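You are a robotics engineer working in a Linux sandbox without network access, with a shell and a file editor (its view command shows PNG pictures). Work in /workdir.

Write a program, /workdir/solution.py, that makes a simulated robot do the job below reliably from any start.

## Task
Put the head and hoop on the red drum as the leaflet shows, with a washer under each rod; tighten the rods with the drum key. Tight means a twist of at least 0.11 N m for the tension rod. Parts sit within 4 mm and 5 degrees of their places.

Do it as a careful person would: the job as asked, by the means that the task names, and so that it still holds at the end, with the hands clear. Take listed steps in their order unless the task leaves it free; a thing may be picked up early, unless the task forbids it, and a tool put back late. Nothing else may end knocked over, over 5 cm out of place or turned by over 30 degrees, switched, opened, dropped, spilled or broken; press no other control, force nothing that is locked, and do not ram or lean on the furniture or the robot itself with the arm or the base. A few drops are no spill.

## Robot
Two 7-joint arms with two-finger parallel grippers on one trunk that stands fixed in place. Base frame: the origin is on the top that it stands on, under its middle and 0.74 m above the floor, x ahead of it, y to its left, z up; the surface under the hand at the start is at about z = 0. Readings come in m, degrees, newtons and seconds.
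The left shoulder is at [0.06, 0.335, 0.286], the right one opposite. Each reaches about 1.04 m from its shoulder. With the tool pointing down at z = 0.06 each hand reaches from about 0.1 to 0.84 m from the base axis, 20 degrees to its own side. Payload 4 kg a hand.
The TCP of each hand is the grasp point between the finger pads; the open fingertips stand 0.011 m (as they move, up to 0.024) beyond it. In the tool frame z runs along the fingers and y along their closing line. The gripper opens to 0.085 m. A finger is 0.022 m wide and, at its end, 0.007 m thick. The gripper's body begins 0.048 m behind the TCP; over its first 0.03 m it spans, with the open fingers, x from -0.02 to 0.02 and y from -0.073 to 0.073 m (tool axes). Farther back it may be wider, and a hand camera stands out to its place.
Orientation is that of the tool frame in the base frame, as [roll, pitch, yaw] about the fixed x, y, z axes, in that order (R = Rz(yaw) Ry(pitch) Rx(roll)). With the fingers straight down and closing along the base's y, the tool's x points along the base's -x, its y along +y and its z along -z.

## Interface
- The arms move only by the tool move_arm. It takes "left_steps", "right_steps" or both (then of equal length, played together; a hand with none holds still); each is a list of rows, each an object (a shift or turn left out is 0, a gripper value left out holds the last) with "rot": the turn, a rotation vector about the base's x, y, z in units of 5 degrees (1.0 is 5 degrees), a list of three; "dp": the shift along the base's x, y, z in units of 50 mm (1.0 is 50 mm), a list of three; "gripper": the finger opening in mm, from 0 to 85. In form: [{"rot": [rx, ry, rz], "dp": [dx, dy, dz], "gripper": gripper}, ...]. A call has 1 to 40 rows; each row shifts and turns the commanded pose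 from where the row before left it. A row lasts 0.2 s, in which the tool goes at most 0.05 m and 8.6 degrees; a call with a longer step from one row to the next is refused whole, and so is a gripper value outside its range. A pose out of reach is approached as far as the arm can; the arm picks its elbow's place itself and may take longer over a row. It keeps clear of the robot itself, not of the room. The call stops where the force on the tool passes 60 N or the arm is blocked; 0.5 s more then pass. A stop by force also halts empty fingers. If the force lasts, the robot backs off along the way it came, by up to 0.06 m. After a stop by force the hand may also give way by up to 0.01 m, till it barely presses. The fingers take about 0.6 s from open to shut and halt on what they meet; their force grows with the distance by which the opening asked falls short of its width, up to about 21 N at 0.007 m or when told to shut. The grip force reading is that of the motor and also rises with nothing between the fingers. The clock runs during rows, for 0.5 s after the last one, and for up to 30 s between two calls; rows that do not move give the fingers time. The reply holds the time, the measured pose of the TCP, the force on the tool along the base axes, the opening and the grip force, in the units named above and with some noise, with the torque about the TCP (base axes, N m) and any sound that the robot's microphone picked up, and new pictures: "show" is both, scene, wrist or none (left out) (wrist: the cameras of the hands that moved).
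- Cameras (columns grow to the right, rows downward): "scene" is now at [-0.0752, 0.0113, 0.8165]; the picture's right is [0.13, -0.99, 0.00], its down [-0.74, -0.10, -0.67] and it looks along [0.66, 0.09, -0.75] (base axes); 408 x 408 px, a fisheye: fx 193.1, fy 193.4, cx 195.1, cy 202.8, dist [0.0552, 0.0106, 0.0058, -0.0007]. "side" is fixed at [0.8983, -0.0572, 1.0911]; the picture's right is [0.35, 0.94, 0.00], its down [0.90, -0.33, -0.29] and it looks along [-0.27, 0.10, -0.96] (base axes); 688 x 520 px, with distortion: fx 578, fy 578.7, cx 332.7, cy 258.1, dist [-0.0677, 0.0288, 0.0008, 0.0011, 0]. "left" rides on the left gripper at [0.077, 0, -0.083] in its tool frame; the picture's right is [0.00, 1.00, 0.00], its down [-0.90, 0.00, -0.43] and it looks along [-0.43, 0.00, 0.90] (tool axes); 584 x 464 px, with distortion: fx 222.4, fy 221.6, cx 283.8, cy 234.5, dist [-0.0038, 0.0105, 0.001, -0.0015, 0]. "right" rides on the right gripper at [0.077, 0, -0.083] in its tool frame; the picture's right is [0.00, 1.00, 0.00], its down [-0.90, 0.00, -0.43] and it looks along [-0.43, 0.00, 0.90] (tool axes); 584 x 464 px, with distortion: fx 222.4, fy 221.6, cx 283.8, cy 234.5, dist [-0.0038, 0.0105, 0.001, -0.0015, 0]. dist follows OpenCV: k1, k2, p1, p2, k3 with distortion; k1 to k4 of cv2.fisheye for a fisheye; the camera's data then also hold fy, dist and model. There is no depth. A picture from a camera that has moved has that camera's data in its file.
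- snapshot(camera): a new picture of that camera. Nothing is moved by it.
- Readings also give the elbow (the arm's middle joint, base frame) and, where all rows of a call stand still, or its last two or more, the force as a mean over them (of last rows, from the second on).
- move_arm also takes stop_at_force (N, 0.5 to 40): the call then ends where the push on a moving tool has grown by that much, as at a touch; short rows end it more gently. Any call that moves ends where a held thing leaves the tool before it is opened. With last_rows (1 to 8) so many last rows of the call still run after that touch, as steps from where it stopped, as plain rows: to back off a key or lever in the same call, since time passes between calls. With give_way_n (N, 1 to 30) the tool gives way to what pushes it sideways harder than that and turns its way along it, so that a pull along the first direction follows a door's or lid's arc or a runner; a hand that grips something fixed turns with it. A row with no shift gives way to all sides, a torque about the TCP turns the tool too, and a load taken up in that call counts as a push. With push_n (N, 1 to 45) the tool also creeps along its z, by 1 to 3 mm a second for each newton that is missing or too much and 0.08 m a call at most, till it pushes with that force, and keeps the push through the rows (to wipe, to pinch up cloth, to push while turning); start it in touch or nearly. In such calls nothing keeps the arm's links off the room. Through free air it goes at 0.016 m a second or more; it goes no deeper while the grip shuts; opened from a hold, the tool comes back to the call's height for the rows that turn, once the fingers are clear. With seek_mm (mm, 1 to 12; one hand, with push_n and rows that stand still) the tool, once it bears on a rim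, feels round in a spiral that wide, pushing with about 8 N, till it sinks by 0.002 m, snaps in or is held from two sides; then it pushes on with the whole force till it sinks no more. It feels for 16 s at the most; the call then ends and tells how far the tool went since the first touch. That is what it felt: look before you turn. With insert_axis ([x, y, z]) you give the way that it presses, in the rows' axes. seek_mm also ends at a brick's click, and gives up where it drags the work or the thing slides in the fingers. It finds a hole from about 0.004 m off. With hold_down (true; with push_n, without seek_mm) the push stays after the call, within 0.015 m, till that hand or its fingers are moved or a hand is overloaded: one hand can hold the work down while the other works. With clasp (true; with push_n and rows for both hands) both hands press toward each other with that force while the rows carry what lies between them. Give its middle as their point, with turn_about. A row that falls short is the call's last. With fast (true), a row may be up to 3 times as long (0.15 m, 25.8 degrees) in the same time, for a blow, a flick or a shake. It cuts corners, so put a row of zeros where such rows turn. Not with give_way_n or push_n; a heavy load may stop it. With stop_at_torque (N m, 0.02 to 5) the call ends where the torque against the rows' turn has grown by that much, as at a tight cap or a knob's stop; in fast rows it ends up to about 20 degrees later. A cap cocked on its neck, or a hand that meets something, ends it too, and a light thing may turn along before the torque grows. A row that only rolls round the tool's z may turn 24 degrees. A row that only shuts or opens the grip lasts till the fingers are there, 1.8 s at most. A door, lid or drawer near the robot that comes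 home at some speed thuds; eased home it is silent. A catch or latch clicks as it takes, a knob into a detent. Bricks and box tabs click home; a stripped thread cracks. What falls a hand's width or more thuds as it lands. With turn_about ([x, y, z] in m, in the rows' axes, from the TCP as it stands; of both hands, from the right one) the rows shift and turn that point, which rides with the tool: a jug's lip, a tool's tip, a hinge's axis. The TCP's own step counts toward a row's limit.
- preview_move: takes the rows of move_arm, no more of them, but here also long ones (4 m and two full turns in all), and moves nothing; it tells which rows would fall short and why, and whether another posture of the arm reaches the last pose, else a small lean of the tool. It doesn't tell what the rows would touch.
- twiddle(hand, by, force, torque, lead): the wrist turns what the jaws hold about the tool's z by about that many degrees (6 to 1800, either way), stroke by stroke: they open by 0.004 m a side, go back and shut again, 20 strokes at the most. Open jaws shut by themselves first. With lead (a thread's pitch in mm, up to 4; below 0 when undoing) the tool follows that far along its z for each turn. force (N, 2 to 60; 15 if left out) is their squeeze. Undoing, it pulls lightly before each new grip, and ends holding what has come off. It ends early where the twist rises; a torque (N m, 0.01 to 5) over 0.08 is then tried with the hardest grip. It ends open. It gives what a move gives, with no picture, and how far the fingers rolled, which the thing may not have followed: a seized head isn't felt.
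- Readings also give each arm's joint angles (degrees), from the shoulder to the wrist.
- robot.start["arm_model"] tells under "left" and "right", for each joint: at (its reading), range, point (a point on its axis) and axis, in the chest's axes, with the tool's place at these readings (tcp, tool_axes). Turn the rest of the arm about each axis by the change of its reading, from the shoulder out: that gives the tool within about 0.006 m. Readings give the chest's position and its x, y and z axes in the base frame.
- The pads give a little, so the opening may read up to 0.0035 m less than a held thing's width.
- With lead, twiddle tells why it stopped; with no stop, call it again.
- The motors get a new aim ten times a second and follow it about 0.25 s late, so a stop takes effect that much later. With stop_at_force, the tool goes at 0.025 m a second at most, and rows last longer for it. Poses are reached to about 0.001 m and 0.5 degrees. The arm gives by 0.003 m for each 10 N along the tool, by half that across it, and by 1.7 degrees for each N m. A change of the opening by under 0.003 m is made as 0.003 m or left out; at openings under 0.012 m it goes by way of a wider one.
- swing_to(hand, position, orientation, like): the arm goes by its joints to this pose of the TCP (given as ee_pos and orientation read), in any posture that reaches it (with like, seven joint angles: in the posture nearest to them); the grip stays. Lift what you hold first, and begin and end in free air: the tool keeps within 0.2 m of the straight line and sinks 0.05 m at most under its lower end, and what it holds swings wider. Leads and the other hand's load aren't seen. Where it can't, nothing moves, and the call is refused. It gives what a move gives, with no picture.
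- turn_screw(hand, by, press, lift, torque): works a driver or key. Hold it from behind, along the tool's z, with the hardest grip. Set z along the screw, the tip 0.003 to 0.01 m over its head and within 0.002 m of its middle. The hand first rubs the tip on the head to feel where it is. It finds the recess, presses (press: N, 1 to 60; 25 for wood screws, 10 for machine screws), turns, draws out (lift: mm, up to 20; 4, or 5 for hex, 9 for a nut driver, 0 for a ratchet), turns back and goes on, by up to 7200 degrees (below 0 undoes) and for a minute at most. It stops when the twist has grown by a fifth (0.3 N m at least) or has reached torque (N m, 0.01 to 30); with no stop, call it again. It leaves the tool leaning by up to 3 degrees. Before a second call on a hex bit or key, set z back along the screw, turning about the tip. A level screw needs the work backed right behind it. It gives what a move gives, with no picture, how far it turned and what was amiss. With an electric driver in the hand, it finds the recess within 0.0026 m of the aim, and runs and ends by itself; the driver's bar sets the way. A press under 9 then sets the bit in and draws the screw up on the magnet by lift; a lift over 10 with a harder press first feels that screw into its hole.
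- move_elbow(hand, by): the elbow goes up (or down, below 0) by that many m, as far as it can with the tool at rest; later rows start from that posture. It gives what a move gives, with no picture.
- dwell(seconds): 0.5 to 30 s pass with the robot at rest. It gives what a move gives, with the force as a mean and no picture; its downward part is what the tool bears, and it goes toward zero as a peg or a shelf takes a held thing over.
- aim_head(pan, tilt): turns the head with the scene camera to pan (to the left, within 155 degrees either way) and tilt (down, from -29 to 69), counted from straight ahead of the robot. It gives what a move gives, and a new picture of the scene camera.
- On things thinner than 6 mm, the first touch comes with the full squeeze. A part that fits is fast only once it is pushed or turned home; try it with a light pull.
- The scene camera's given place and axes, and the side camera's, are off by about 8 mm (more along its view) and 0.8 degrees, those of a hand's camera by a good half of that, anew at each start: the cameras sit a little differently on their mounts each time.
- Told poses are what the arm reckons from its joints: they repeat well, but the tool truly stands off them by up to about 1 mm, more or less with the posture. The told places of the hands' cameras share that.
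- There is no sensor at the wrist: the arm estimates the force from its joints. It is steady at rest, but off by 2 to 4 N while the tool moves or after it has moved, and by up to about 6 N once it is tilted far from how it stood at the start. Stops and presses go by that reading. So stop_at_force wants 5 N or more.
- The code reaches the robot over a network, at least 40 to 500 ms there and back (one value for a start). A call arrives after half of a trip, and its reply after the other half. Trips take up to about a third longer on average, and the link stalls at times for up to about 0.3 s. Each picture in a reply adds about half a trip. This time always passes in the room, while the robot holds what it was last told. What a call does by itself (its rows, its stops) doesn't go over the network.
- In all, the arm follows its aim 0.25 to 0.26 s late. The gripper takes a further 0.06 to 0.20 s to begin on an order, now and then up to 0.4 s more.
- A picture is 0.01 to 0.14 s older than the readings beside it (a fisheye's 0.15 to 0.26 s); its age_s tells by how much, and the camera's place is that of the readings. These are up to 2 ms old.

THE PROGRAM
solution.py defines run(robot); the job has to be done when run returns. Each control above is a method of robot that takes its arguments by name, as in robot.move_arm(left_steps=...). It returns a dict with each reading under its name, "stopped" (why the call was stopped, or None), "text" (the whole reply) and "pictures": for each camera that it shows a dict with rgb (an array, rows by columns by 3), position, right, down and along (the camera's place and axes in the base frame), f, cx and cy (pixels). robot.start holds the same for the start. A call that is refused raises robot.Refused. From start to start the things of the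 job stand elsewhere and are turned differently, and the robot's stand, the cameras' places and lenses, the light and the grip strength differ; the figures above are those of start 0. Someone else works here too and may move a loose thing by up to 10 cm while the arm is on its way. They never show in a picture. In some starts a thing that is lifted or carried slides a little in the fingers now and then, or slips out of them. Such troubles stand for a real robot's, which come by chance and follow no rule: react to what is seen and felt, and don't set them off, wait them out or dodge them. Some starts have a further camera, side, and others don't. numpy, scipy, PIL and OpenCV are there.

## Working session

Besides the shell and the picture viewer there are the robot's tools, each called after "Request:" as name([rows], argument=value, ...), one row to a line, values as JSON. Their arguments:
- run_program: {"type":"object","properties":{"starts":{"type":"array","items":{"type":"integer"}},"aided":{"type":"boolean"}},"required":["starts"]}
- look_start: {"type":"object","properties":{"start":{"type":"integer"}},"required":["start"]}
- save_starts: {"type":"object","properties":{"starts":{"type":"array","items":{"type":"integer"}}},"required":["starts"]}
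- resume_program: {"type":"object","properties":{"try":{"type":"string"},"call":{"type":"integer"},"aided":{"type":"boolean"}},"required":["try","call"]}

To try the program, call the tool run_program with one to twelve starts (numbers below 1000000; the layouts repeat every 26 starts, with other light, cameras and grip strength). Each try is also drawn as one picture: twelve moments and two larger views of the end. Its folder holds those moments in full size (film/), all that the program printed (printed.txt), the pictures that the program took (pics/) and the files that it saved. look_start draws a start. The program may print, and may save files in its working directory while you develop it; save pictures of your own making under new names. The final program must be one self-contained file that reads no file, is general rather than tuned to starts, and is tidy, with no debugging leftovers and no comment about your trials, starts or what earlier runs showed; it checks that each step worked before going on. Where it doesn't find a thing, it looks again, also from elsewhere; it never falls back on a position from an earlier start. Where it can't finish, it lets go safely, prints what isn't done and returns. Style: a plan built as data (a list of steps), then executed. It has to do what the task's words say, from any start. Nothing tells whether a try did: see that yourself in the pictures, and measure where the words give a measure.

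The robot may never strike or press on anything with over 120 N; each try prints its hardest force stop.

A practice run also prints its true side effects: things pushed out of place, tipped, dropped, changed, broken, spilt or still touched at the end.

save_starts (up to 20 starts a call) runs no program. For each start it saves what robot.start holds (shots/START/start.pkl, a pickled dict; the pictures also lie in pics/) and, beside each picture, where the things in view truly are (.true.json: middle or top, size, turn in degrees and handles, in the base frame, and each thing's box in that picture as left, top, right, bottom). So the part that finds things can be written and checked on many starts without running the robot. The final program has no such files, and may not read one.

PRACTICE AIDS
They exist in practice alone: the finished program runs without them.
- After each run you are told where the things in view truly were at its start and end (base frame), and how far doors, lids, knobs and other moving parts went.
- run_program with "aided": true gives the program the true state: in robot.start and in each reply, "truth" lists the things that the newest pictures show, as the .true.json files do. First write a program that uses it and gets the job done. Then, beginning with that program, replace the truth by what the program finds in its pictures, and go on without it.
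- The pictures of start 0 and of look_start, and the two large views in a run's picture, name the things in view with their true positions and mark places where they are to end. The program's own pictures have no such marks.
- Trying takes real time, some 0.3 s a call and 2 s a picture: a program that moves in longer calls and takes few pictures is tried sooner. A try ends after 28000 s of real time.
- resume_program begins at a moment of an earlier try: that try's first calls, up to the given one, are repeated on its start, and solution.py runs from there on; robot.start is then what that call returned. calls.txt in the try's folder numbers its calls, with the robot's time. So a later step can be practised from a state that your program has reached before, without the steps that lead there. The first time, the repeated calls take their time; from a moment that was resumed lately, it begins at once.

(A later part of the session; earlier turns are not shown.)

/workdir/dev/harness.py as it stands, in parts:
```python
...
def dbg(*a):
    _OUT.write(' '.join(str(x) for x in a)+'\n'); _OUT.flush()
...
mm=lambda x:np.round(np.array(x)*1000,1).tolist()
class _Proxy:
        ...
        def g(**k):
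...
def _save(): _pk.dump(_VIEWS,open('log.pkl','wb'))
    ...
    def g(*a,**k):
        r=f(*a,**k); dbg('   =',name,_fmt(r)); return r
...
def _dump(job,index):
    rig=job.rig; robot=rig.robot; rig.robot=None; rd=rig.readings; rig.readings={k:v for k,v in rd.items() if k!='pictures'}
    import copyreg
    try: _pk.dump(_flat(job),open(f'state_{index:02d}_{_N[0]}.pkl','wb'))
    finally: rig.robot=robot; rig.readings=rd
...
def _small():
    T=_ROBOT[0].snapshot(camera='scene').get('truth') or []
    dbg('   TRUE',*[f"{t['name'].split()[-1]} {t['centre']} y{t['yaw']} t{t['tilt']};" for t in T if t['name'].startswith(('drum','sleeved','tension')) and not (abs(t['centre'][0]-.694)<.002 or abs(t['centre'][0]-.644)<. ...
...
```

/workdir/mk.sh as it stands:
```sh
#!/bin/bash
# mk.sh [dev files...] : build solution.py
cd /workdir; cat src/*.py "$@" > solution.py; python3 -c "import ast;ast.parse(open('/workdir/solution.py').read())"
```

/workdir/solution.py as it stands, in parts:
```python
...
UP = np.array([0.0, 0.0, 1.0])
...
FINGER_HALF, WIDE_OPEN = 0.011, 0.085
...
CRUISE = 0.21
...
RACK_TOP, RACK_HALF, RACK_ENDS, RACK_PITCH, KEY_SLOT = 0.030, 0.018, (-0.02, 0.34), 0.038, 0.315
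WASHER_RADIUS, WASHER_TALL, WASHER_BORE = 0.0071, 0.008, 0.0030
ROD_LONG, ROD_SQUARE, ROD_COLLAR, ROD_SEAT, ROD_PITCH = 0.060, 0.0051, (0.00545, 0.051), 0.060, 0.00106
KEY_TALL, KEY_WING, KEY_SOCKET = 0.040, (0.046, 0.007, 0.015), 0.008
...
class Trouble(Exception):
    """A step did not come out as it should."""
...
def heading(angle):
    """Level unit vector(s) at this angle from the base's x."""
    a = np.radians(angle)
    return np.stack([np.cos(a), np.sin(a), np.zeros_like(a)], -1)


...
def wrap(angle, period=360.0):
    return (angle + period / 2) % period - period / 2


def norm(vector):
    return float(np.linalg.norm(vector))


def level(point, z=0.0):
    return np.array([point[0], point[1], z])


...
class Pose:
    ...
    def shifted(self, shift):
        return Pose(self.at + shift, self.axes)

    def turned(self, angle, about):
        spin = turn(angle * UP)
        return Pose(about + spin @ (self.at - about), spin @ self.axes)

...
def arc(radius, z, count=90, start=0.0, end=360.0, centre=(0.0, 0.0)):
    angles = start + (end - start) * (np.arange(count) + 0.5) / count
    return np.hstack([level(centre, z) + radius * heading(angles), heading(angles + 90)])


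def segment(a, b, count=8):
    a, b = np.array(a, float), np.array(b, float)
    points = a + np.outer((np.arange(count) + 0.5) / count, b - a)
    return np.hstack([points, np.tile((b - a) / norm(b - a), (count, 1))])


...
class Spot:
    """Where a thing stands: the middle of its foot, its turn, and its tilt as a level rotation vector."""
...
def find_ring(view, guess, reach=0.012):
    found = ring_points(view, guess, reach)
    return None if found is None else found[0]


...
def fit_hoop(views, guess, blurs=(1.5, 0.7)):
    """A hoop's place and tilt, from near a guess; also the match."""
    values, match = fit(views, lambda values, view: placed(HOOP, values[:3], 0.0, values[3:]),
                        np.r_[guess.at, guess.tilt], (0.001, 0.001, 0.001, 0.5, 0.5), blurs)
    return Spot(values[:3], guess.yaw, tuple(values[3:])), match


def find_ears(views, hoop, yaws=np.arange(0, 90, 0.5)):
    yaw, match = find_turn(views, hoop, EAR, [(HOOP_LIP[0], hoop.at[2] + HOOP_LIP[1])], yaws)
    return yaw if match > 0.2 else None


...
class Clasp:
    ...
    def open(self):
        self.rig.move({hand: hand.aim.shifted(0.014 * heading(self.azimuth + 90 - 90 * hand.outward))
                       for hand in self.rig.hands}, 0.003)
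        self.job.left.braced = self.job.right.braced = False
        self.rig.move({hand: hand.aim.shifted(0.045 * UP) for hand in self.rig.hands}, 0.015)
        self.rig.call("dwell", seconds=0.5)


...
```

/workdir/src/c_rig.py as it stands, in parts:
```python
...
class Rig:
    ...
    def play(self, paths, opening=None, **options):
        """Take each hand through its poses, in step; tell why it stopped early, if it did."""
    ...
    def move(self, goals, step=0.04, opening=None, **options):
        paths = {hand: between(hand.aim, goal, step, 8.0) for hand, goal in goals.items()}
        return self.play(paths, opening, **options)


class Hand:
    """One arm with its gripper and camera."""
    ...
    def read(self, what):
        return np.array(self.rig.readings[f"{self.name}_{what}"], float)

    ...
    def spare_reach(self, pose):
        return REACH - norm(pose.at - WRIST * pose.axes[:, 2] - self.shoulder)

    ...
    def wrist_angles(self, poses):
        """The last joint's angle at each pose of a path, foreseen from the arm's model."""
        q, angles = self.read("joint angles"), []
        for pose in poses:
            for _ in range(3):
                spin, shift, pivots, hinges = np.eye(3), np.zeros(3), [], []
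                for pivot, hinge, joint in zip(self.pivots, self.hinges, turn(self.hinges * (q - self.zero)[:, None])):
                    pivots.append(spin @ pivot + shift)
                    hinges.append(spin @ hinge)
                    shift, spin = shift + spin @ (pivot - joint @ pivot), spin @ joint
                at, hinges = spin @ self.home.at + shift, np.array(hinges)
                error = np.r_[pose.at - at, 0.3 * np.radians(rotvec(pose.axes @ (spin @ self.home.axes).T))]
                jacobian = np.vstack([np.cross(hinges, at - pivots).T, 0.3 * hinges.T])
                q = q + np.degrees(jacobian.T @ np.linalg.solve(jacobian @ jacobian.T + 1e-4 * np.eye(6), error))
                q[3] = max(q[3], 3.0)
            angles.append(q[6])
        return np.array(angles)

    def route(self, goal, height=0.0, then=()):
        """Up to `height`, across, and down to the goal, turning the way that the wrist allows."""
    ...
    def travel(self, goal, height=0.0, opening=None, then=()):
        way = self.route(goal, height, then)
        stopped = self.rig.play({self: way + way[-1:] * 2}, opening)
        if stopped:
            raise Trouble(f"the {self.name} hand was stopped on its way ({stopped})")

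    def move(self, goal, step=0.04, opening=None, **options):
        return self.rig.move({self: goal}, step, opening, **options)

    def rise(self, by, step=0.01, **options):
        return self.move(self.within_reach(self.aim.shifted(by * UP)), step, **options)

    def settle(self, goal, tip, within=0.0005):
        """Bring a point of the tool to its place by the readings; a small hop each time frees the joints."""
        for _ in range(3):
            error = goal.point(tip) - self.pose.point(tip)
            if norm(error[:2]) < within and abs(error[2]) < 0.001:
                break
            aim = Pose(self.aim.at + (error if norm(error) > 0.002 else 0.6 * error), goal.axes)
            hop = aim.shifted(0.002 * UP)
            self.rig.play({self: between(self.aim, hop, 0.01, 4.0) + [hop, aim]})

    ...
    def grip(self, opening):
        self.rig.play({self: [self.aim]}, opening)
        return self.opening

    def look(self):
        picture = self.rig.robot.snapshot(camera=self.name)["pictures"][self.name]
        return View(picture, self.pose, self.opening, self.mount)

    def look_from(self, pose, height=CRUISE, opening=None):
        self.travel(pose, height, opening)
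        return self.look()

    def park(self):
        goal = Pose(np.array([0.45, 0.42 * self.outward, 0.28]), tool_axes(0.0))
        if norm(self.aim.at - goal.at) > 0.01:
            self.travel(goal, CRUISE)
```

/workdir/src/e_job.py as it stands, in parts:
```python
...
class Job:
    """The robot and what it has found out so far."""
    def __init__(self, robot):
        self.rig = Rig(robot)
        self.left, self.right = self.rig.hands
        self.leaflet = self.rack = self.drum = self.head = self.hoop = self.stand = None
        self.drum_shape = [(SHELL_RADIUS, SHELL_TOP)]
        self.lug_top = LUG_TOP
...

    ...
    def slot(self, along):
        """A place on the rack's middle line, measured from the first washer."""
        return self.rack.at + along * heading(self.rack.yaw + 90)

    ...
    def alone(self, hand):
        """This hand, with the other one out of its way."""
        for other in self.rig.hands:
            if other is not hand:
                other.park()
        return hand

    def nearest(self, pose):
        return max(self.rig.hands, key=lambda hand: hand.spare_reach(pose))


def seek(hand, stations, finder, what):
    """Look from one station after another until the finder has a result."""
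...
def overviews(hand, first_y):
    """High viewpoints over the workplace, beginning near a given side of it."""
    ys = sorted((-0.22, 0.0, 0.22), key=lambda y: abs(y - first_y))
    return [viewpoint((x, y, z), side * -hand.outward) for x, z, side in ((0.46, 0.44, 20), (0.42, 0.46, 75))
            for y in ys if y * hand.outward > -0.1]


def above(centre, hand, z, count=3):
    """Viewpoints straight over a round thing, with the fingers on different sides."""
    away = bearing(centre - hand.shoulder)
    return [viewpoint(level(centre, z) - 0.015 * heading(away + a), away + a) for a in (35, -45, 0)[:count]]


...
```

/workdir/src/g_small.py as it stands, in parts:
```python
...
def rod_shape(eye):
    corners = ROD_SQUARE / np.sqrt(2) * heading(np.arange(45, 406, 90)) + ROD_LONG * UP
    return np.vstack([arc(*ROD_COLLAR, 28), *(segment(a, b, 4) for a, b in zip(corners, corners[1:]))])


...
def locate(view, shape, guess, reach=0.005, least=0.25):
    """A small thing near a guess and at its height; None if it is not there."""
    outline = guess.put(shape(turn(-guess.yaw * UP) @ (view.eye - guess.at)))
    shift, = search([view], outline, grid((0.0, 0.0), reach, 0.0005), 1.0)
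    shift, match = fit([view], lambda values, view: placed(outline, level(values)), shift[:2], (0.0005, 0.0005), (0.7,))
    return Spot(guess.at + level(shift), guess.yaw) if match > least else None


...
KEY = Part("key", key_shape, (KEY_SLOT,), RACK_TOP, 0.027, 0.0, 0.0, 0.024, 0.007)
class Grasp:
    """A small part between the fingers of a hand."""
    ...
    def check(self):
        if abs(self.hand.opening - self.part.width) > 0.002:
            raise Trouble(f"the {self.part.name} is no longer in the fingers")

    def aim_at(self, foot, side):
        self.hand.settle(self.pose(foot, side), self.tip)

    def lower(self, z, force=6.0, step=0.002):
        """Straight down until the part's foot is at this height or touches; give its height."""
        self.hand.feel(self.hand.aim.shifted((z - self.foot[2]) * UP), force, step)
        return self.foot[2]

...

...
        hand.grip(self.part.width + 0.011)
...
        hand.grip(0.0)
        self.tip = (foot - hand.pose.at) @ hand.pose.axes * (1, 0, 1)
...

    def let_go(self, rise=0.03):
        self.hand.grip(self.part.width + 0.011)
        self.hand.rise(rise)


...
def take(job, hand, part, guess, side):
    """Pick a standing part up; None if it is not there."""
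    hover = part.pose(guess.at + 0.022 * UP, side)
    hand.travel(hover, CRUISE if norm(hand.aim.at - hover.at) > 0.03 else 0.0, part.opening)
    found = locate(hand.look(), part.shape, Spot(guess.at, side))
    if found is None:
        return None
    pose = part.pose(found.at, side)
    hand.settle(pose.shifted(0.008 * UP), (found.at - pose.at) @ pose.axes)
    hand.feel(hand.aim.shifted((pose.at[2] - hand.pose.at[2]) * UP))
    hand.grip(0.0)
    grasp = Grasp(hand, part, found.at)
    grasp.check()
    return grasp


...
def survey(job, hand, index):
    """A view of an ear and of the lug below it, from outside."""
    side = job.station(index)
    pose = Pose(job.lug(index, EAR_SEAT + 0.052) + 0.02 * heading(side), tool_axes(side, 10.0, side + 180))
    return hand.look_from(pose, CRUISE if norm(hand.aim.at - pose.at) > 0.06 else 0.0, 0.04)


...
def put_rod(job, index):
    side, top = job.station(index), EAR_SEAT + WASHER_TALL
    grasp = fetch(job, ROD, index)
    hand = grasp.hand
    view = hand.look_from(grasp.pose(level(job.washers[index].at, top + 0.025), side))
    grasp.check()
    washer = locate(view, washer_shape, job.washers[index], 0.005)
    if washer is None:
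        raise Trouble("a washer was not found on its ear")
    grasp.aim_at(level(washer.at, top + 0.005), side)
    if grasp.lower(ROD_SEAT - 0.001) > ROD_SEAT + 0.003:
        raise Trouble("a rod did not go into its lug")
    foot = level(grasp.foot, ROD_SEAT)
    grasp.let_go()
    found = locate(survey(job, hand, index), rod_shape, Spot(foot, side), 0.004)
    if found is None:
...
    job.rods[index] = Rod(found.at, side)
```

```bash
cd /workdir; grep -E -v "^  #" runs/031_start2/out.txt | sed 's/head.*t[0-9]*; \(rod[^;]*; rod[^;]*; rod[^;]*; rod\)/\1/; s/, / /g' | cut -c1-540; grep -E ">>" runs/031_start2/out.txt | sed 's/ l \[.*>>/ >>/' | cut -c1-420
```

```text
   = rod_on_washer [434.5 31.5 53.9] d(rad,tan)=[0.8 0.4] match 0.42 view 0
   = key_shape [433.1 30.5 105.9] d(rad,tan)=[-1.5 0.8] match 0.42 view 1
RES base ([-0.11 -0.09 -0.14 -0.2 -0.13 -0.15] -0.137)
RES stop 2227 stopped in row 6 (right hand): the torque grew by the amount asked; the commanded pose is now the measured one ([-0.13 -0.12 -0.06 0.03 0.0 -0.25] -0.088)
   TRUE shell [0.513 -0.061 0.05] y-5.0 t0; rod [0.606 0.018 0.084] y-116.0 t0; rod [0.434 0.032 0.083] y-179.0 t0; rod [0.421 -0.14 0.084] y63.0 t0; rod [0.592 -0.154 0.084] y144.0 t0; key [0.434 0.032 0.125] y-93.0 t0;
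   = rod_on_washer [606.2 17.8 53.9] d(rad,tan)=[0.4 0.2] match 0.45 view 2
   = key_shape [606.6 18.5 105.9] d(rad,tan)=[0.7 -0.1] match 0.60 view 3
RES twiddle 2132.9984292067297 -263.6
   TRUE shell [0.513 -0.061 0.05] y-5.0 t0; rod [0.606 0.018 0.083] y91.0 t0; rod [0.434 0.032 0.083] y-179.0 t0; rod [0.421 -0.14 0.084] y63.0 t0; rod [0.593 -0.154 0.084] y144.0 t0; key [0.606 0.018 0.125] y86.0 t0;
RES ([0.19 0.12 -0.09 -0.04 0.07 0.19] 0.073)
   TRUE shell [0.513 -0.061 0.05] y-5.0 t0; rod [0.606 0.018 0.083] y88.0 t0; rod [0.434 0.032 0.083] y-179.0 t0; rod [0.421 -0.14 0.084] y63.0 t0; rod [0.593 -0.154 0.084] y144.0 t0; key [0.606 0.018 0.125] y81.0 t0;
   = rod_on_washer [420.4 -140.4 53.9] d(rad,tan)=[0.4 0.7] match 0.47 view 4
   = key_shape [420.8 -140.4 105.9] d(rad,tan)=[0.2 -0.4] match 0.52 view 5
RES 2 2199:-0.02 2204:-0.05 2208:-0.11 2213:-0.07 2218:-0.04 2223:-0.14 2227:-0.02 2232:-0.07 2237:0.07 2241:0.11 2246:0.26 2251:0.29 2255:0.28
   TRUE shell [0.513 -0.061 0.05] y-5.0 t0; rod [0.606 0.018 0.083] y88.0 t0; rod [0.434 0.032 0.083] y-179.0 t0; rod [0.421 -0.14 0.083] y-115.0 t0; rod [0.593 -0.154 0.084] y144.0 t0; key [0.421 -0.14 0.125] y-122.0 t0;
   = rod_on_washer [592.9 -153.9 53.9] d(rad,tan)=[1.1 0.9] match 0.49 view 6
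   = key_shape [592.6 -154.2 105.9] d(rad,tan)=[0.1 0.4] match 0.56 view 7
RES 3 2195:-0.11 2200:-0.04 2205:-0.18 2210:-0.02 2215:0.05 2219:0.04 2224:0.20 2229:0.19 2233:0.27 2238:0.29 2242:0.26 2247:0.31 2251:0.25/w7.6 2256:0.46/w8.0 2260:0.52/w8.7 2265:0.44/w10.1 2270:0.56/w11.2
   TRUE shell [0.513 -0.061 0.05] y-5.0 t0; rod [0.607 0.017 0.083] y88.0 t0; rod [0.435 0.032 0.083] y-179.0 t0; rod [0.42 -0.139 0.083] y-116.0 t0; rod [0.592 -0.155 0.083] y-39.0 t0; key [0.592 -0.155 0.125] y134.0 t0;
  #1078 t=1906.2 9 r [433.7, 30.8, 157.4] [179.8, 0.0, 86.8] F[2.3, -0.9, 1.1] Tz-0.15 w7.2 q7=54.5 >> stopped in row 6 (right hand): the torque grew by the amount asked; the commanded pose is now the measured one
  #1101 t=1941.3 9 r [606.2, 17.6, 163.5] [-179.9, 0.1, 62.3] F[-0.8, -0.6, 1.7] Tz-0.16 w6.8 q7=39.8 >> stopped in row 8 (right hand): the force on the tool changed by as much as was asked; the commanded pose now lies on the row's line, as far along as the tool got
  #1102 t=1944.6 3 r [605.8, 18.5, 157.7] [179.5, 0.7, 62.3] F[0.5, -0.9, 1.7] Tz-0.06 w6.8 q7=39.4 >> the right tool went since the first touch: [-0.0008, 0.0008, -0.0067] | stopped in row 3 (right hand): it sank and bears again, or is held from two sides; the commanded pose is now the measured one
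  #1114 t=1976.7 twiddle r [606.0, 17.6, 156.8] [-179.7, 0.0, 86.0] F[1.5, -0.6, -0.1] Tz-0.03 w12.7 q7=36.6 >> fingers rolled: 76.0 | strokes: 3 | stopped: the twist at the wrist rose to the torque asked for
  #1137 t=2012.2 9 r [420.1, -140.4, 157.2] [180.0, 0.0, 61.6] F[-2.5, 0.2, 2.8] Tz0.02 w6.8 q7=7.1 >> stopped in row 9 (right hand): the force on the tool changed by as much as was asked; the commanded pose now lies on the row's line, as far along as the tool got
  #1184 t=2082.5 9 r [593.1, -153.9, 157.2] [179.9, 0.0, 147.4] F[1.2, -0.7, 1.7] Tz-0.26 w6.8 q7=87.1 >> stopped in row 9 (right hand): the force on the tool changed by as much as was asked; the commanded pose now lies on the row's line, as far along as the tool got
```

```bash
cd /workdir; ls -l --time-style=full-iso runs/019_start*/out.txt runs/019_start*/solution.py | cut -c30-; tail -1 runs/019_start1/calls.txt; cat > src/h_key.py <<'E'


# ---------------------------------------------------------------- the key

KEY_CLEAR, KEY_SLACK = 0.056, 4.0
SNUG, NEARLY_TIGHT, TIGHT_STEP = 1800.0, 2100.0, 7.0
TWIST = 0.25  # N m: well over the 0.11 asked for, since one reading strays by about 0.08


@dataclass
class Rod:
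    """A rod in its lug: its foot, the heading of its head's flats, and how far it has been turned in."""
    at: np.ndarray
    yaw: float
    turned: float = 0.0

    @property
    def socket(self):
        """Where the key's foot is when it is on this rod."""
        return self.at + (ROD_LONG - KEY_SOCKET) * UP


def rod_on_washer(eye):
    return np.vstack([rod_shape(eye), arc(WASHER_RADIUS, 0.044, 28)])


def rack_end(eye):
    """The top of the rack, about the foot of the key's peg."""
    end = RACK_ENDS[1] - KEY_SLOT
    return np.vstack([*(segment((x, -0.04, 0.0), (x, end, 0.0), 20) for x in (-RACK_HALF, RACK_HALF)),
                      segment((-RACK_HALF, end, 0.0), (RACK_HALF, end, 0.0), 24)])


def stroke(pose, angle, shift=np.zeros(3)):
    """Poses that roll a tool clockwise by an angle, with a shift halfway."""
    rolls = [pose.turned(-angle * u, pose.at) for u in np.linspace(0, 1, int(np.ceil(abs(angle) / 23)) + 1)]
    half = len(rolls) // 2
    return rolls[1:half + 1] + [roll.shifted(shift) for roll in rolls[half:]]


def best_side(hand, foot, sides):
    """The heading of the key's wing from which the wrist has the most room for a half turn."""
    def strain(side):
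        pose = KEY.pose(foot + 0.03 * UP, side)
        way = hand.route(pose, CRUISE, stroke(pose, 180))
        return max(abs(hand.wrist_angles(way + stroke(pose, 180))).max(), 150) + 0.2 * len(way)
    return min(sides, key=strain)


def key_reach(job, hand, index):
    return hand.spare_reach(KEY.pose(job.rods[index].socket + 0.012 * UP, 0.0))


def lift_key(job):
    """Draw the key off its rod; it comes freely only once the twist is taken off it."""
    if job.key_on is not None:
        hand = job.key.hand
        hand.rig.play({hand: stroke(hand.aim, -KEY_SLACK)})
        if hand.rise(0.014, 0.004, stop_at_force=9):
            job.key.regrip()
            hand.rise(0.014, 0.004)
        job.key_on = None


def seat_key(grasp, seat, side):
    """Lower the key's socket on a square head until it bears on it."""
    grasp.aim_at(seat + (KEY_SOCKET + 0.003) * UP, side)
    depth = grasp.lower(seat[2] - 0.005, 10.0)
    if abs((grasp.seek() if depth > seat[2] + 0.0035 else depth) - seat[2]) > 0.0035:
        raise Trouble("the key did not go on")


def key_onto(job, index):
    """Set the held key on a rod."""
    grasp, rod = job.key, job.rods[index]
    hand = grasp.hand
    lift_key(job)
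    side = best_side(hand, rod.socket, rod.yaw + 90 * np.arange(4))
    hover = grasp.pose(rod.socket + 0.024 * UP, side)
    hand.travel(hover.shifted(-0.07 * heading(side)), 0.19, then=stroke(hover, 180))
    grasp.check()
    found = locate(hand.look(), rod_on_washer, Spot(rod.at, side), 0.012, 0.35)
    if found is None:
        raise Trouble("a rod was not found in its lug")
    rod.at = found.at
    hand.move(grasp.pose(rod.socket + 0.02 * UP, side))
    seat_key(grasp, rod.socket, side)
    job.key_on = index
    grasp.regrip(rod.socket)


def pass_key(job, hand):
    """The other hand takes the key over from a rod that both reach."""
    def both_reach(index):
        return min(*(key_reach(job, hand, index) for hand in job.rig.hands), 0.02) + 0.012 * (index == job.key_on)
    relay = max(job.rods, key=both_reach)
    if relay != job.key_on:
        key_onto(job, relay)
    wing, socket = job.key.hand.pose.side, job.rods[relay].socket
    job.key.let_go()
    side = best_side(hand, socket, (wing, wing + 180))
    job.key, job.key_flip = take(job, job.alone(hand), KEY, Spot(socket), side), job.key_flip + wing - side


def take_key(job):
    foot = level(job.slot(KEY_SLOT), KEY.foot)
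    hand = job.alone(job.nearest(KEY.pose(foot, 0.0)))
    job.key, job.key_flip = take(job, hand, KEY, Spot(foot), job.rack.yaw), 0.0
    if job.key is None:
        raise Trouble("the key was not found")
    hand.rise(0.02, 0.005)


class Strokes:
    """Turns of the key on a rod, corrected by how the last ones strayed from the rod's axis."""

    def __init__(self, job, index):
        best = max(job.rig.hands, key=lambda hand: key_reach(job, hand, index))
        if best is not job.key.hand and key_reach(job, job.key.hand, index) < 0.004:
            pass_key(job, best)
        if job.key_on != index:
            key_onto(job, index)
        self.job, self.hand, self.rod = job, job.key.hand, job.rods[index]
        self.swept, self.stray, self.shifted = 0.0, np.zeros(3), np.zeros(3)

    def error(self):
        return self.rod.socket - self.job.key.foot

    def strained(self):
        """Whether the wing has begun to force the fingers apart, which takes some 0.4 N m."""
        return self.hand.opening > KEY.width + 0.0008

    def go_back(self):
        """Let the key stand and turn the open hand back by half a turn."""
        hand = self.hand
        hand.rig.play({hand: [hand.aim] + stroke(hand.aim, -180, -self.shifted - ROD_PITCH / 2 * UP)}, KEY_CLEAR)
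        self.swept, self.shifted, self.job.key_flip = self.swept - 180, np.zeros(3), self.job.key_flip + 180
        if norm(self.error()) > 0.0013:
            self.stray = self.stray - 0.8 * self.error()
            hand.move(hand.aim.shifted(0.8 * self.error()))

    def turn(self, angle, rest=0, **options):
        """Turn clockwise by an angle, or by what is left of the stroke."""
        hand, rod, anew = self.hand, self.rod, self.swept > 177
        if anew:
            self.go_back()
        angle, before = min(angle, 180 - self.swept), hand.pose.side
        shift = self.stray * angle / 180
        way = [hand.aim] * anew + stroke(hand.aim, angle, shift)
        hand.rig.play({hand: way + way[-1:] * rest}, 0.0 if anew else None, **options)
        if hand.opening < KEY.width - 0.002:
            raise Trouble("the key is no longer in the fingers")
        done = wrap(before - hand.pose.side - angle / 2) + angle / 2
        rod.turned, rod.yaw = rod.turned + done, hand.pose.side + KEY_SLACK
        rod.at, self.swept, self.shifted = rod.at - ROD_PITCH * done / 360 * UP, self.swept + done, self.shifted + shift
        if done > 170:
            self.stray = self.stray + 0.7 * self.error()

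    def run_in(self, goal):
        while self.rod.turned < goal - 10 and not self.strained():
            self.turn(goal - self.rod.turned, stop_at_torque=0.45)


def run_down(job, index):
    """Turn a rod in until its collar is just over the washer."""
    Strokes(job, index).run_in(SNUG)


def tighten(job, index):
    """Turn a rod on in small steps until the twist has risen well over that of the free thread."""
    strokes, twists = Strokes(job, index), []
    strokes.run_in(NEARLY_TIGHT)
    while not strokes.strained() and (len(twists) < 8 or np.mean(twists[-3:]) - np.median(twists[:-3]) < TWIST):
        if strokes.rod.turned > NEARLY_TIGHT + 720:
            raise Trouble("a rod turns without getting tight")
        strokes.turn(TIGHT_STEP, rest=3)
        twists.append(float(strokes.hand.read("ft_torque")[2]))


def return_key(job):
    """The key back on its peg, the same way round as it stood."""
    seat = level(job.slot(KEY_SLOT), KEY.foot)
    best = job.nearest(KEY.pose(seat, 0.0))
    if best is not job.key.hand:
        pass_key(job, best)
    lift_key(job)
    grasp, side = job.key, job.rack.yaw - job.key_flip
    view = best.look_from(grasp.pose(seat + 0.035 * UP, side))
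    grasp.check()
    peg = locate(view, rack_end, Spot(seat, job.rack.yaw))
    if peg is None:
        raise Trouble("the key's peg was not found")
    seat_key(grasp, peg.at, side)
    grasp.let_go(0.025)
    job.key = None
    if locate(best.look(), key_shape, peg, 0.003) is None:
        raise Trouble("the key does not stand on its peg")
E
cat > src/y_plan.py <<'E'


# ---------------------------------------------------------------- the plan

def clear_hands(job):
    for hand in job.rig.hands:
        hand.park()


CROSSWISE = (0, 2, 1, 3)
PLAN = [
    ("find the head", locate_head),
    ("measure the right camera", measure_right_camera),
    ("find the leaflet and the rack", locate_furnishings),
    ("find the shell", locate_shell),
    ("put the head on the shell", fit_head),
    ("measure the left camera", measure_left_camera),
    ("find the hoop", locate_hoop),
    ("put the hoop on the head", fit_hoop_on),
    *((f"put washer {k + 1} on its ear", put_washer, k) for k in range(4)),
    *((f"put rod {k + 1} into its lug", put_rod, k) for k in range(4)),
    ("take the key", take_key),
    *((f"run rod {k + 1} down", run_down, k) for k in range(4)),
    *((f"tighten rod {k + 1}", tighten, k) for k in CROSSWISE),
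    ("put the key back", return_key),
    ("move the hands clear", clear_hands),
]
E
python3 - <<'E'
def sub(f,a,b,n=1):
    s=open(f).read(); assert a in s,(f,a); open(f,'w').write(s.replace(a,b,n))
f='src/g_small.py'
sub(f,'''    def let_go(self''','''    def regrip(self, foot=None):
        """Open on the standing part, and shut again with the tool's axis over its foot."""
        hand, foot = self.hand, self.foot if foot is None else foot
        hand.grip(self.part.width + 0.011)
        hand.move(hand.aim.shifted(self.part.pose(foot, hand.pose.side).at - hand.pose.at))
        hand.grip(0.0)
        self.tip = (foot - hand.pose.at) @ hand.pose.axes * (1, 0, 1)
        self.check()

    def let_go(self''')
sub(f,'EAR_SEAT + 0.048) + 0.025','EAR_SEAT + 0.052) + 0.02')
sub(f,'''    job.rods[index] = Rod(found.at, side)''','''    if found is None:
        raise Trouble("a rod does not stand in its lug")
    job.rods[index] = Rod(found.at, side)''')
sub('src/c_rig.py','within=0.0004','within=0.0005')
sub('src/c_rig.py','''        for _ in range(4):
            error = goal.point''','''        for _ in range(3):
            error = goal.point''')
sub('src/e_job.py','self.washers, self.rods, self.key, self.key_on = {}, {}, None, None','self.washers, self.rods = {}, {}\n        self.key, self.key_on, self.key_flip = None, None, 0.0')
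E
cat > dev/s8.py <<'E'
_HELD=[None]
_g0=Grasp.__init__
def _g(s,*a): _g0(s,*a); _HELD[0]=s
Grasp.__init__=_g
_look1=Hand.look
def _look2(self):
    v=_look1(self); g=_HELD[0]
    if g is not None and g.hand is self and abs(self.opening-g.part.width)<.003:
        _VIEWS[-1]['held']=(g.part.name,g.tip.copy())
        c=g.foot+{'washer':.0025,'rod':.03,'key':.02}[g.part.name]*UP
        T=[t for t in _TRUTH[0] or [] if t['name'].endswith(g.part.name)]
        if T:
            t=min(T,key=lambda t:norm(t['centre']-c)); dbg('   HELD',g.part.name,mm((t['centre']-c)@self.pose.axes),'tilt',t['tilt'])
    return v
Hand.look=_look2
def _above(job):
    h=job.alone(job.left); _TAG[0]='seat'
    vs=[h.look_from(p,CRUISE,WIDE_OPEN) for p in above(job.drum.at,h,.33,1)]
    find_ring(vs[0],job.ring); hp,_=fit_hoop(vs,job.hoop); find_ears(vs,hp)
def _wreck(job):
    _TAG[0]='wreck'; _small()
    for h in job.rig.hands:
        h.braced=False; h.aim=h.pose; h.look(); h.rise(.05)
    h=job.alone(job.right)
    for p in overviews(h,0)[:2]: h.look_from(p,.3)
def run(robot):
    robot=_ROBOT[0]=_Proxy(robot); job=Job(robot); t0=_time.time()
    try:
        for i,(name,f,*a) in enumerate(PLAN):
            if f in(run_down,tighten):
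                if f is run_down and a[0]==0: dbg('STEP',i,name); Strokes(job,0)
                continue
            _TAG[0]=f.__name__; dbg('STEP',i,name,f'real {_time.time()-t0:.0f} robot {job.rig.readings["time"]}'); f(job,*a)
            if f is fit_hoop_on: _above(job)
            if i in(4,7,11,15): _small()
            _dump(job,i)
    except Exception:
        dbg('FAIL',_tb.format_exc())
        try: _wreck(job)
        except Exception: dbg(_tb.format_exc())
    _save()
E
./mk.sh dev/harness.py dev/s8.py
```

```text
7 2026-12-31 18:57:00.241141565 +0000 runs/019_start1/out.txt
1 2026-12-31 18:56:18.548447552 +0000 runs/019_start1/solution.py
2 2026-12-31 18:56:52.785141292 +0000 runs/019_start2/out.txt
1 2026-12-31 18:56:00.512556857 +0000 runs/019_start2/solution.py
1 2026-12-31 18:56:47.981141117 +0000 runs/019_start3/out.txt
1 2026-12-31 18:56:00.721343055 +0000 runs/019_start3/solution.py
1 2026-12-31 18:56:47.825141111 +0000 runs/019_start4/out.txt
1 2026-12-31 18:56:00.155300669 +0000 runs/019_start4/solution.py
2 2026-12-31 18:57:01.945141627 +0000 runs/019_start5/out.txt
1 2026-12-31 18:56:18.975611927 +0000 runs/019_start5/solution.py
7 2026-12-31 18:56:55.373141387 +0000 runs/019_start6/out.txt
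1 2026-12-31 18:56:00.616745291 +0000 runs/019_start6/solution.py
36 55.9 s snapshot
```

Request:
run_program(starts=[1,3,4,5,6,7], aided=true)

```text
start 1: the program ran to its end; ended at 207 s after 123 calls; force stops 0; side effects: none; picture: runs/032_start1/film.png
truly, at the start (base frame, m): drum shell middle [0.506, 0.005, 0.05], turned 104.0 degrees; drum head middle [0.56, -0.295, 0.069], turned 90.0 degrees; drum hoop middle [0.568, 0.319, 0.015], turned 94.0 degrees; sleeved washer middle [0.694, -0.17, 0.033], turned 90.0 degrees; sleeved washer middle [0.694, -0.132, 0.033], turned 90.0 degrees; sleeved washer middle [0.694, -0.094, 0.033], turned 90.0 degrees; sleeved washer middle [0.694, -0.056, 0.033], turned 90.0 degrees; tension rod middle [0.694, -0.018, 0.03], turned 90.0 degrees; tension rod middle [0.694, 0.02, 0.03], turned 90.0 degrees; tension rod middle [0.694, 0.058, 0.03], turned 90.0 degrees; tension rod middle [0.694, 0.096, 0.03], turned 90.0 degrees; leaflet middle [0.209, 0.021, 0.133], turned 84.0 degrees; drum key middle [0.694, 0.145, 0.05], turned -180.0 degrees
truly, at the end (base frame, m): drum shell middle [0.506, 0.005, 0.05], turned 104.0 degrees; drum head middle [0.506, 0.005, 0.093], turned 89.0 degrees; drum hoop middle [0.498, 0.035, 0.1], turned 102.0 degrees; sleeved washer middle [0.694, -0.17, 0.033], turned 90.0 degrees; sleeved washer middle [0.694, -0.132, 0.033], turned 90.0 degrees; sleeved washer middle [0.694, -0.094, 0.033], turned 90.0 degrees; sleeved washer middle [0.694, -0.056, 0.033], turned 90.0 degrees; tension rod middle [0.694, -0.018, 0.03], turned 90.0 degrees; tension rod middle [0.694, 0.02, 0.03], turned 90.0 degrees; tension rod middle [0.694, 0.058, 0.03], turned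 90.0 degrees; tension rod middle [0.694, 0.096, 0.03], turned 90.0 degrees; yellow patch lead middle [0.415, 0.532, 0.004]; yellow patch plug middle [0.276, 0.508, 0.008], turned -90.0 degrees; yellow patch plug middle [0.276, 0.556, 0.008], turned -90.0 degrees; green patch lead middle [0.415, 0.625, 0.004]; green patch plug middle [0.276, 0.601, 0.008], turned -90.0 degrees

start 3: the program ran to its end; ended at 498 s after 291 calls; force stops 0; side effects: none; picture: runs/032_start3/film.png
truly, at the start (base frame, m): drum shell middle [0.504, -0.006, 0.05], turned -119.0 degrees; drum head middle [0.56, -0.295, 0.069], turned 90.0 degrees; drum hoop middle [0.506, 0.3, 0.015], turned 21.0 degrees; sleeved washer middle [0.694, -0.17, 0.033], turned 90.0 degrees; sleeved washer middle [0.694, -0.132, 0.033], turned 90.0 degrees; sleeved washer middle [0.694, -0.094, 0.033], turned 90.0 degrees; sleeved washer middle [0.694, -0.056, 0.033], turned 90.0 degrees; tension rod middle [0.694, -0.018, 0.03], turned 90.0 degrees; tension rod middle [0.694, 0.02, 0.03], turned 90.0 degrees; tension rod middle [0.694, 0.058, 0.03], turned 90.0 degrees; tension rod middle [0.694, 0.096, 0.03], turned 90.0 degrees; leaflet middle [0.199, -0.042, 0.133], turned 97.0 degrees; drum key middle [0.694, 0.145, 0.05], turned -180.0 degrees; yellow patch lead middle [0.415, 0.532, 0.004]; yellow patch plug middle [0.276, 0.508, 0.008], turned -90.0 degrees; yellow patch plug middle [0.276, 0.556, 0.008], turned -90.0 degrees
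truly, at the end (base frame, m): drum shell middle [0.505, -0.009, 0.05], turned -119.0 degrees; drum head middle [0.504, -0.01, 0.093], turned 89.0 degrees; drum hoop middle [0.505, -0.01, 0.098], turned 61.0 degrees; sleeved washer middle [0.622, 0.024, 0.097], turned 68.0 degrees; sleeved washer middle [0.472, 0.108, 0.097], turned -163.0 degrees; sleeved washer middle [0.388, -0.042, 0.097], turned -163.0 degrees; sleeved washer middle [0.538, -0.127, 0.097], turned -74.0 degrees; tension rod middle [0.622, 0.024, 0.09], turned 108.0 degrees; tension rod middle [0.472, 0.109, 0.09], turned -164.0 degrees; tension rod middle [0.388, -0.042, 0.09], turned -73.0 degrees; tension rod middle [0.538, -0.126, 0.09], turned 16.0 degrees; yellow patch lead middle [0.415, 0.532, 0.004]; microphone barrel middle [0.34, -0.63, 0.052], turned -90.0 degrees; yellow patch plug middle [0.276, 0.508, 0.008], turned -90.0 degrees; yellow patch plug middle [0.276, 0.556, 0.008], turned -90.0 degrees; green patch lead middle [0.415, 0.625, 0.004]

start 4: the program ran to its end; ended at 345 s after 197 calls; force stops 0; side effects: none; picture: runs/032_start4/film.png
truly, at the start (base frame, m): drum shell middle [0.458, -0.027, 0.05], turned -130.0 degrees; drum head middle [0.51, -0.295, 0.069], turned 90.0 degrees; drum hoop middle [0.539, 0.334, 0.015], turned -98.0 degrees; sleeved washer middle [0.644, -0.17, 0.033], turned 90.0 degrees; sleeved washer middle [0.644, -0.132, 0.033], turned 90.0 degrees; sleeved washer middle [0.644, -0.094, 0.033], turned 90.0 degrees; sleeved washer middle [0.644, -0.056, 0.033], turned 90.0 degrees; tension rod middle [0.644, -0.018, 0.03], turned 90.0 degrees; tension rod middle [0.644, 0.02, 0.03], turned 90.0 degrees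; tension rod middle [0.644, 0.058, 0.03], turned 90.0 degrees; tension rod middle [0.644, 0.096, 0.03], turned 90.0 degrees; drum key middle [0.644, 0.145, 0.05], turned -180.0 degrees; leaflet middle [0.188, 0.048, 0.133], turned 85.0 degrees
truly, at the end (base frame, m): drum shell middle [0.458, -0.027, 0.05], turned -130.0 degrees; drum head middle [0.457, -0.027, 0.093], turned 90.0 degrees; drum hoop middle [0.458, -0.027, 0.098], turned -130.0 degrees; sleeved washer middle [0.58, -0.016, 0.097], turned 95.0 degrees; sleeved washer middle [0.448, 0.095, 0.097], turned -174.0 degrees; sleeved washer middle [0.336, -0.036, 0.097], turned -175.0 degrees; sleeved washer middle [0.467, -0.149, 0.097], turned -84.0 degrees; tension rod middle [0.644, -0.018, 0.03], turned 90.0 degrees; tension rod middle [0.644, 0.02, 0.03], turned 90.0 degrees; tension rod middle [0.644, 0.058, 0.03], turned 90.0 degrees; tension rod middle [0.644, 0.096, 0.03], turned 90.0 degrees; yellow patch lead middle [0.365, 0.532, 0.004]; green patch lead middle [0.365, 0.625, 0.004]; yellow patch plug middle [0.226, 0.508, 0.008], turned -90.0 degrees; yellow patch plug middle [0.226, 0.556, 0.008], turned -90.0 degrees; green patch plug middle [0.226, 0.601, 0.008], turned -90.0 degrees

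start 5: the program ran to its end; ended at 214 s after 119 calls; force stops 0; side effects: none; picture: runs/032_start5/film.png
truly, at the start (base frame, m): drum shell middle [0.534, -0.065, 0.05], turned -87.0 degrees; drum head middle [0.56, -0.295, 0.069], turned 90.0 degrees; drum hoop middle [0.487, 0.29, 0.015], turned 176.0 degrees; sleeved washer middle [0.694, -0.17, 0.033], turned 90.0 degrees; sleeved washer middle [0.694, -0.132, 0.033], turned 90.0 degrees; sleeved washer middle [0.694, -0.094, 0.033], turned 90.0 degrees; sleeved washer middle [0.694, -0.056, 0.033], turned 90.0 degrees; tension rod middle [0.694, -0.018, 0.03], turned 90.0 degrees; tension rod middle [0.694, 0.02, 0.03], turned 90.0 degrees; tension rod middle [0.694, 0.058, 0.03], turned 90.0 degrees; tension rod middle [0.694, 0.096, 0.03], turned 90.0 degrees; leaflet middle [0.26, -0.121, 0.133], turned 99.0 degrees; drum key middle [0.694, 0.145, 0.05], turned -180.0 degrees
truly, at the end (base frame, m): drum shell middle [0.534, -0.065, 0.05], turned -87.0 degrees; drum head middle [0.534, -0.064, 0.093], turned 90.0 degrees; drum hoop middle [0.464, 0.288, 0.015], turned 177.0 degrees; sleeved washer middle [0.694, -0.17, 0.033], turned 90.0 degrees; sleeved washer middle [0.694, -0.132, 0.033], turned 90.0 degrees; sleeved washer middle [0.694, -0.094, 0.033], turned 90.0 degrees; sleeved washer middle [0.694, -0.056, 0.033], turned 90.0 degrees; tension rod middle [0.694, -0.018, 0.03], turned 90.0 degrees; tension rod middle [0.694, 0.02, 0.03], turned 90.0 degrees; tension rod middle [0.694, 0.058, 0.03], turned 90.0 degrees; tension rod middle [0.694, 0.096, 0.03], turned 90.0 degrees; yellow patch lead middle [0.415, 0.532, 0.004]; leaflet middle [0.26,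 -0.121, 0.133], turned 99.0 degrees; yellow patch plug middle [0.276, 0.508, 0.008], turned -90.0 degrees; green patch lead middle [0.415, 0.625, 0.004]; yellow patch plug middle [0.276, 0.556, 0.008], turned -90.0 degrees

start 6: the program ran to its end; ended at 633 s after 289 calls; force stops 0; side effects: none; picture: runs/032_start6/film.png
truly, at the start (base frame, m): drum shell middle [0.485, 0.038, 0.05], turned -109.0 degrees; drum head middle [0.56, -0.295, 0.069], turned 90.0 degrees; drum hoop middle [0.547, 0.34, 0.015], turned -26.0 degrees; sleeved washer middle [0.694, -0.17, 0.033], turned 90.0 degrees; sleeved washer middle [0.694, -0.132, 0.033], turned 90.0 degrees; sleeved washer middle [0.694, -0.094, 0.033], turned 90.0 degrees; sleeved washer middle [0.694, -0.056, 0.033], turned 90.0 degrees; tension rod middle [0.694, -0.018, 0.03], turned 90.0 degrees; tension rod middle [0.694, 0.02, 0.03], turned 90.0 degrees; tension rod middle [0.694, 0.058, 0.03], turned 90.0 degrees; tension rod middle [0.694, 0.096, 0.03], turned 90.0 degrees; leaflet middle [0.241, -0.033, 0.133], turned 88.0 degrees; drum key middle [0.694, 0.145, 0.05], turned -180.0 degrees; yellow patch plug middle [0.276, 0.508, 0.008], turned -90.0 degrees; yellow patch lead middle [0.415, 0.532, 0.004]
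truly, at the end (base frame, m): drum shell middle [0.481, 0.036, 0.05], turned -108.0 degrees; drum head middle [0.482, 0.035, 0.093], turned 91.0 degrees; drum hoop middle [0.482, 0.035, 0.098], turned -18.0 degrees; sleeved washer middle [0.59, 0.09, 0.097], turned 116.0 degrees; sleeved washer middle [0.427, 0.144, 0.097], turned 176.0 degrees; sleeved washer middle [0.373, -0.019, 0.097], turned -154.0 degrees; sleeved washer middle [0.536, -0.074, 0.097], turned -63.0 degrees; tension rod middle [0.591, 0.09, 0.09], turned 119.0 degrees; tension rod middle [0.427, 0.145, 0.09], turned -154.0 degrees; tension rod middle [0.372, -0.019, 0.09], turned -64.0 degrees; tension rod middle [0.536, -0.074, 0.09], turned 26.0 degrees; yellow patch lead middle [0.415, 0.532, 0.004]; microphone barrel middle [0.34, -0.63, 0.052], turned -90.0 degrees; yellow patch plug middle [0.276, 0.508, 0.008], turned -90.0 degrees; yellow patch plug middle [0.276, 0.556, 0.008], turned -90.0 degrees; green patch lead middle [0.415, 0.625, 0.004]

start 7: the program ran to its end; ended at 233 s after 126 calls; force stops 0; side effects: none; picture: runs/032_start7/film.png
truly, at the start (base frame, m): drum shell middle [0.504, -0.034, 0.05], turned -89.0 degrees; drum head middle [0.56, -0.295, 0.069], turned 90.0 degrees; drum hoop middle [0.508, 0.228, 0.015], turned -2.0 degrees; sleeved washer middle [0.694, -0.17, 0.033], turned 90.0 degrees; sleeved washer middle [0.694, -0.132, 0.033], turned 90.0 degrees; sleeved washer middle [0.694, -0.094, 0.033], turned 90.0 degrees; sleeved washer middle [0.694, -0.056, 0.033], turned 90.0 degrees; tension rod middle [0.694, -0.018, 0.03], turned 90.0 degrees; tension rod middle [0.694, 0.02, 0.03], turned 90.0 degrees; tension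 rod middle [0.694, 0.058, 0.03], turned 90.0 degrees; tension rod middle [0.694, 0.096, 0.03], turned 90.0 degrees; leaflet middle [0.241, -0.052, 0.133], turned 96.0 degrees; drum key middle [0.694, 0.145, 0.05], turned -180.0 degrees
truly, at the end (base frame, m): drum shell middle [0.504, -0.034, 0.05], turned -89.0 degrees; drum head middle [0.505, -0.033, 0.093], turned 89.0 degrees; drum hoop middle [0.496, 0.036, 0.082], turned 78.0 degrees; sleeved washer middle [0.694, -0.17, 0.033], turned 90.0 degrees; sleeved washer middle [0.694, -0.132, 0.033], turned 90.0 degrees; sleeved washer middle [0.694, -0.094, 0.033], turned 90.0 degrees; sleeved washer middle [0.694, -0.056, 0.033], turned 90.0 degrees; tension rod middle [0.694, -0.018, 0.03], turned 90.0 degrees; tension rod middle [0.694, 0.02, 0.03], turned 90.0 degrees; tension rod middle [0.694, 0.058, 0.03], turned 90.0 degrees; tension rod middle [0.694, 0.096, 0.03], turned 90.0 degrees; yellow patch lead middle [0.415, 0.532, 0.004]; yellow patch plug middle [0.276, 0.508, 0.008], turned -90.0 degrees; green patch lead middle [0.415, 0.625, 0.004]; yellow patch plug middle [0.276, 0.556, 0.008], turned -90.0 degrees; leaflet middle [0.241, -0.052, 0.133], turned 96.0 degrees
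```

```bash
cd /workdir; for d in runs/032*; do echo "== $d $(tail -1 $d/calls.txt)"; grep -E "STEP" $d/out.txt | tail -1; grep -E "Trouble|Error|heard|left the tool" $d/out.txt | grep -v raise | cut -c1-200; grep HELD $d/out.txt | tr -d '\n' | sed 's/   HELD//g; s/, / /g; s/tilt/t/g'; echo; done
```

```text
== runs/032_start1 123 206.7 s snapshot
    _TAG[0]=f.__name__; dbg('STEP',i,name,f'real {_time.time()-t0:.0f} robot {job.rig.readings["time"]}'); f(job,*a)
<run_path>.Trouble: the hoop slipped from the hands

== runs/032_start3 291 497.9 s move_arm
STEP 26 move the hands clear real 510 robot 493.5
 washer [0.7 -0.3 0.1] t 0 washer [-0.3 0.6 -0.5] t 0 washer [0.3 0.2 -0.1] t 0 washer [1.1 -0.8 0.4] t 0 rod [0.7 -0.5 0.7] t 0 rod [0.6 -0.9 -0.7] t 1 rod [1.6 0.3 -0.1] t 0 rod [-0.7 0.6 0.1] t 0 key [-0.1 -0.4 0.3] t 1 key [-0.7 0.3 0.4] t 0
== runs/032_start4 197 345.2 s snapshot
    _TAG[0]=f.__name__; dbg('STEP',i,name,f'real {_time.time()-t0:.0f} robot {job.rig.readings["time"]}'); f(job,*a)
<run_path>.Trouble: no rod was found
 washer [0.4 0.3 0.2] t 0 washer [0.6 0.4 -0.5] t 0 washer [0.4 0.5 -0.1] t 0 washer [-0.2 0.2 -0.2] t 0
== runs/032_start5 119 214.2 s snapshot
    _TAG[0]=f.__name__; dbg('STEP',i,name,f'real {_time.time()-t0:.0f} robot {job.rig.readings["time"]}'); f(job,*a)
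<run_path>.Trouble: the part slipped from the hands

== runs/032_start6 289 633.1 s move_arm
STEP 26 move the hands clear real 607 robot 627.9
 washer [0.7 -0.4 -0.5] t 6 washer [1.0 -0.1 -0.1] t 0 washer [-0.1 -0.3 0.6] t 0 washer [-0.4 -0.1 0.2] t 0 rod [0.4 0.1 -0.1] t 0 rod [1.0 -0.8 0.7] t 0 rod [2.2 -0.5 -0.1] t 0 rod [1.2 0.7 0.0] t 0 key [0.8 -0.0 -0.1] t 1 key [0.4 0.7 0.6] t 0
== runs/032_start7 126 232.9 s snapshot
    _TAG[0]=f.__name__; dbg('STEP',i,name,f'real {_time.time()-t0:.0f} robot {job.rig.readings["time"]}'); f(job,*a)
<run_path>.Trouble: the hoop slipped from the hands
```

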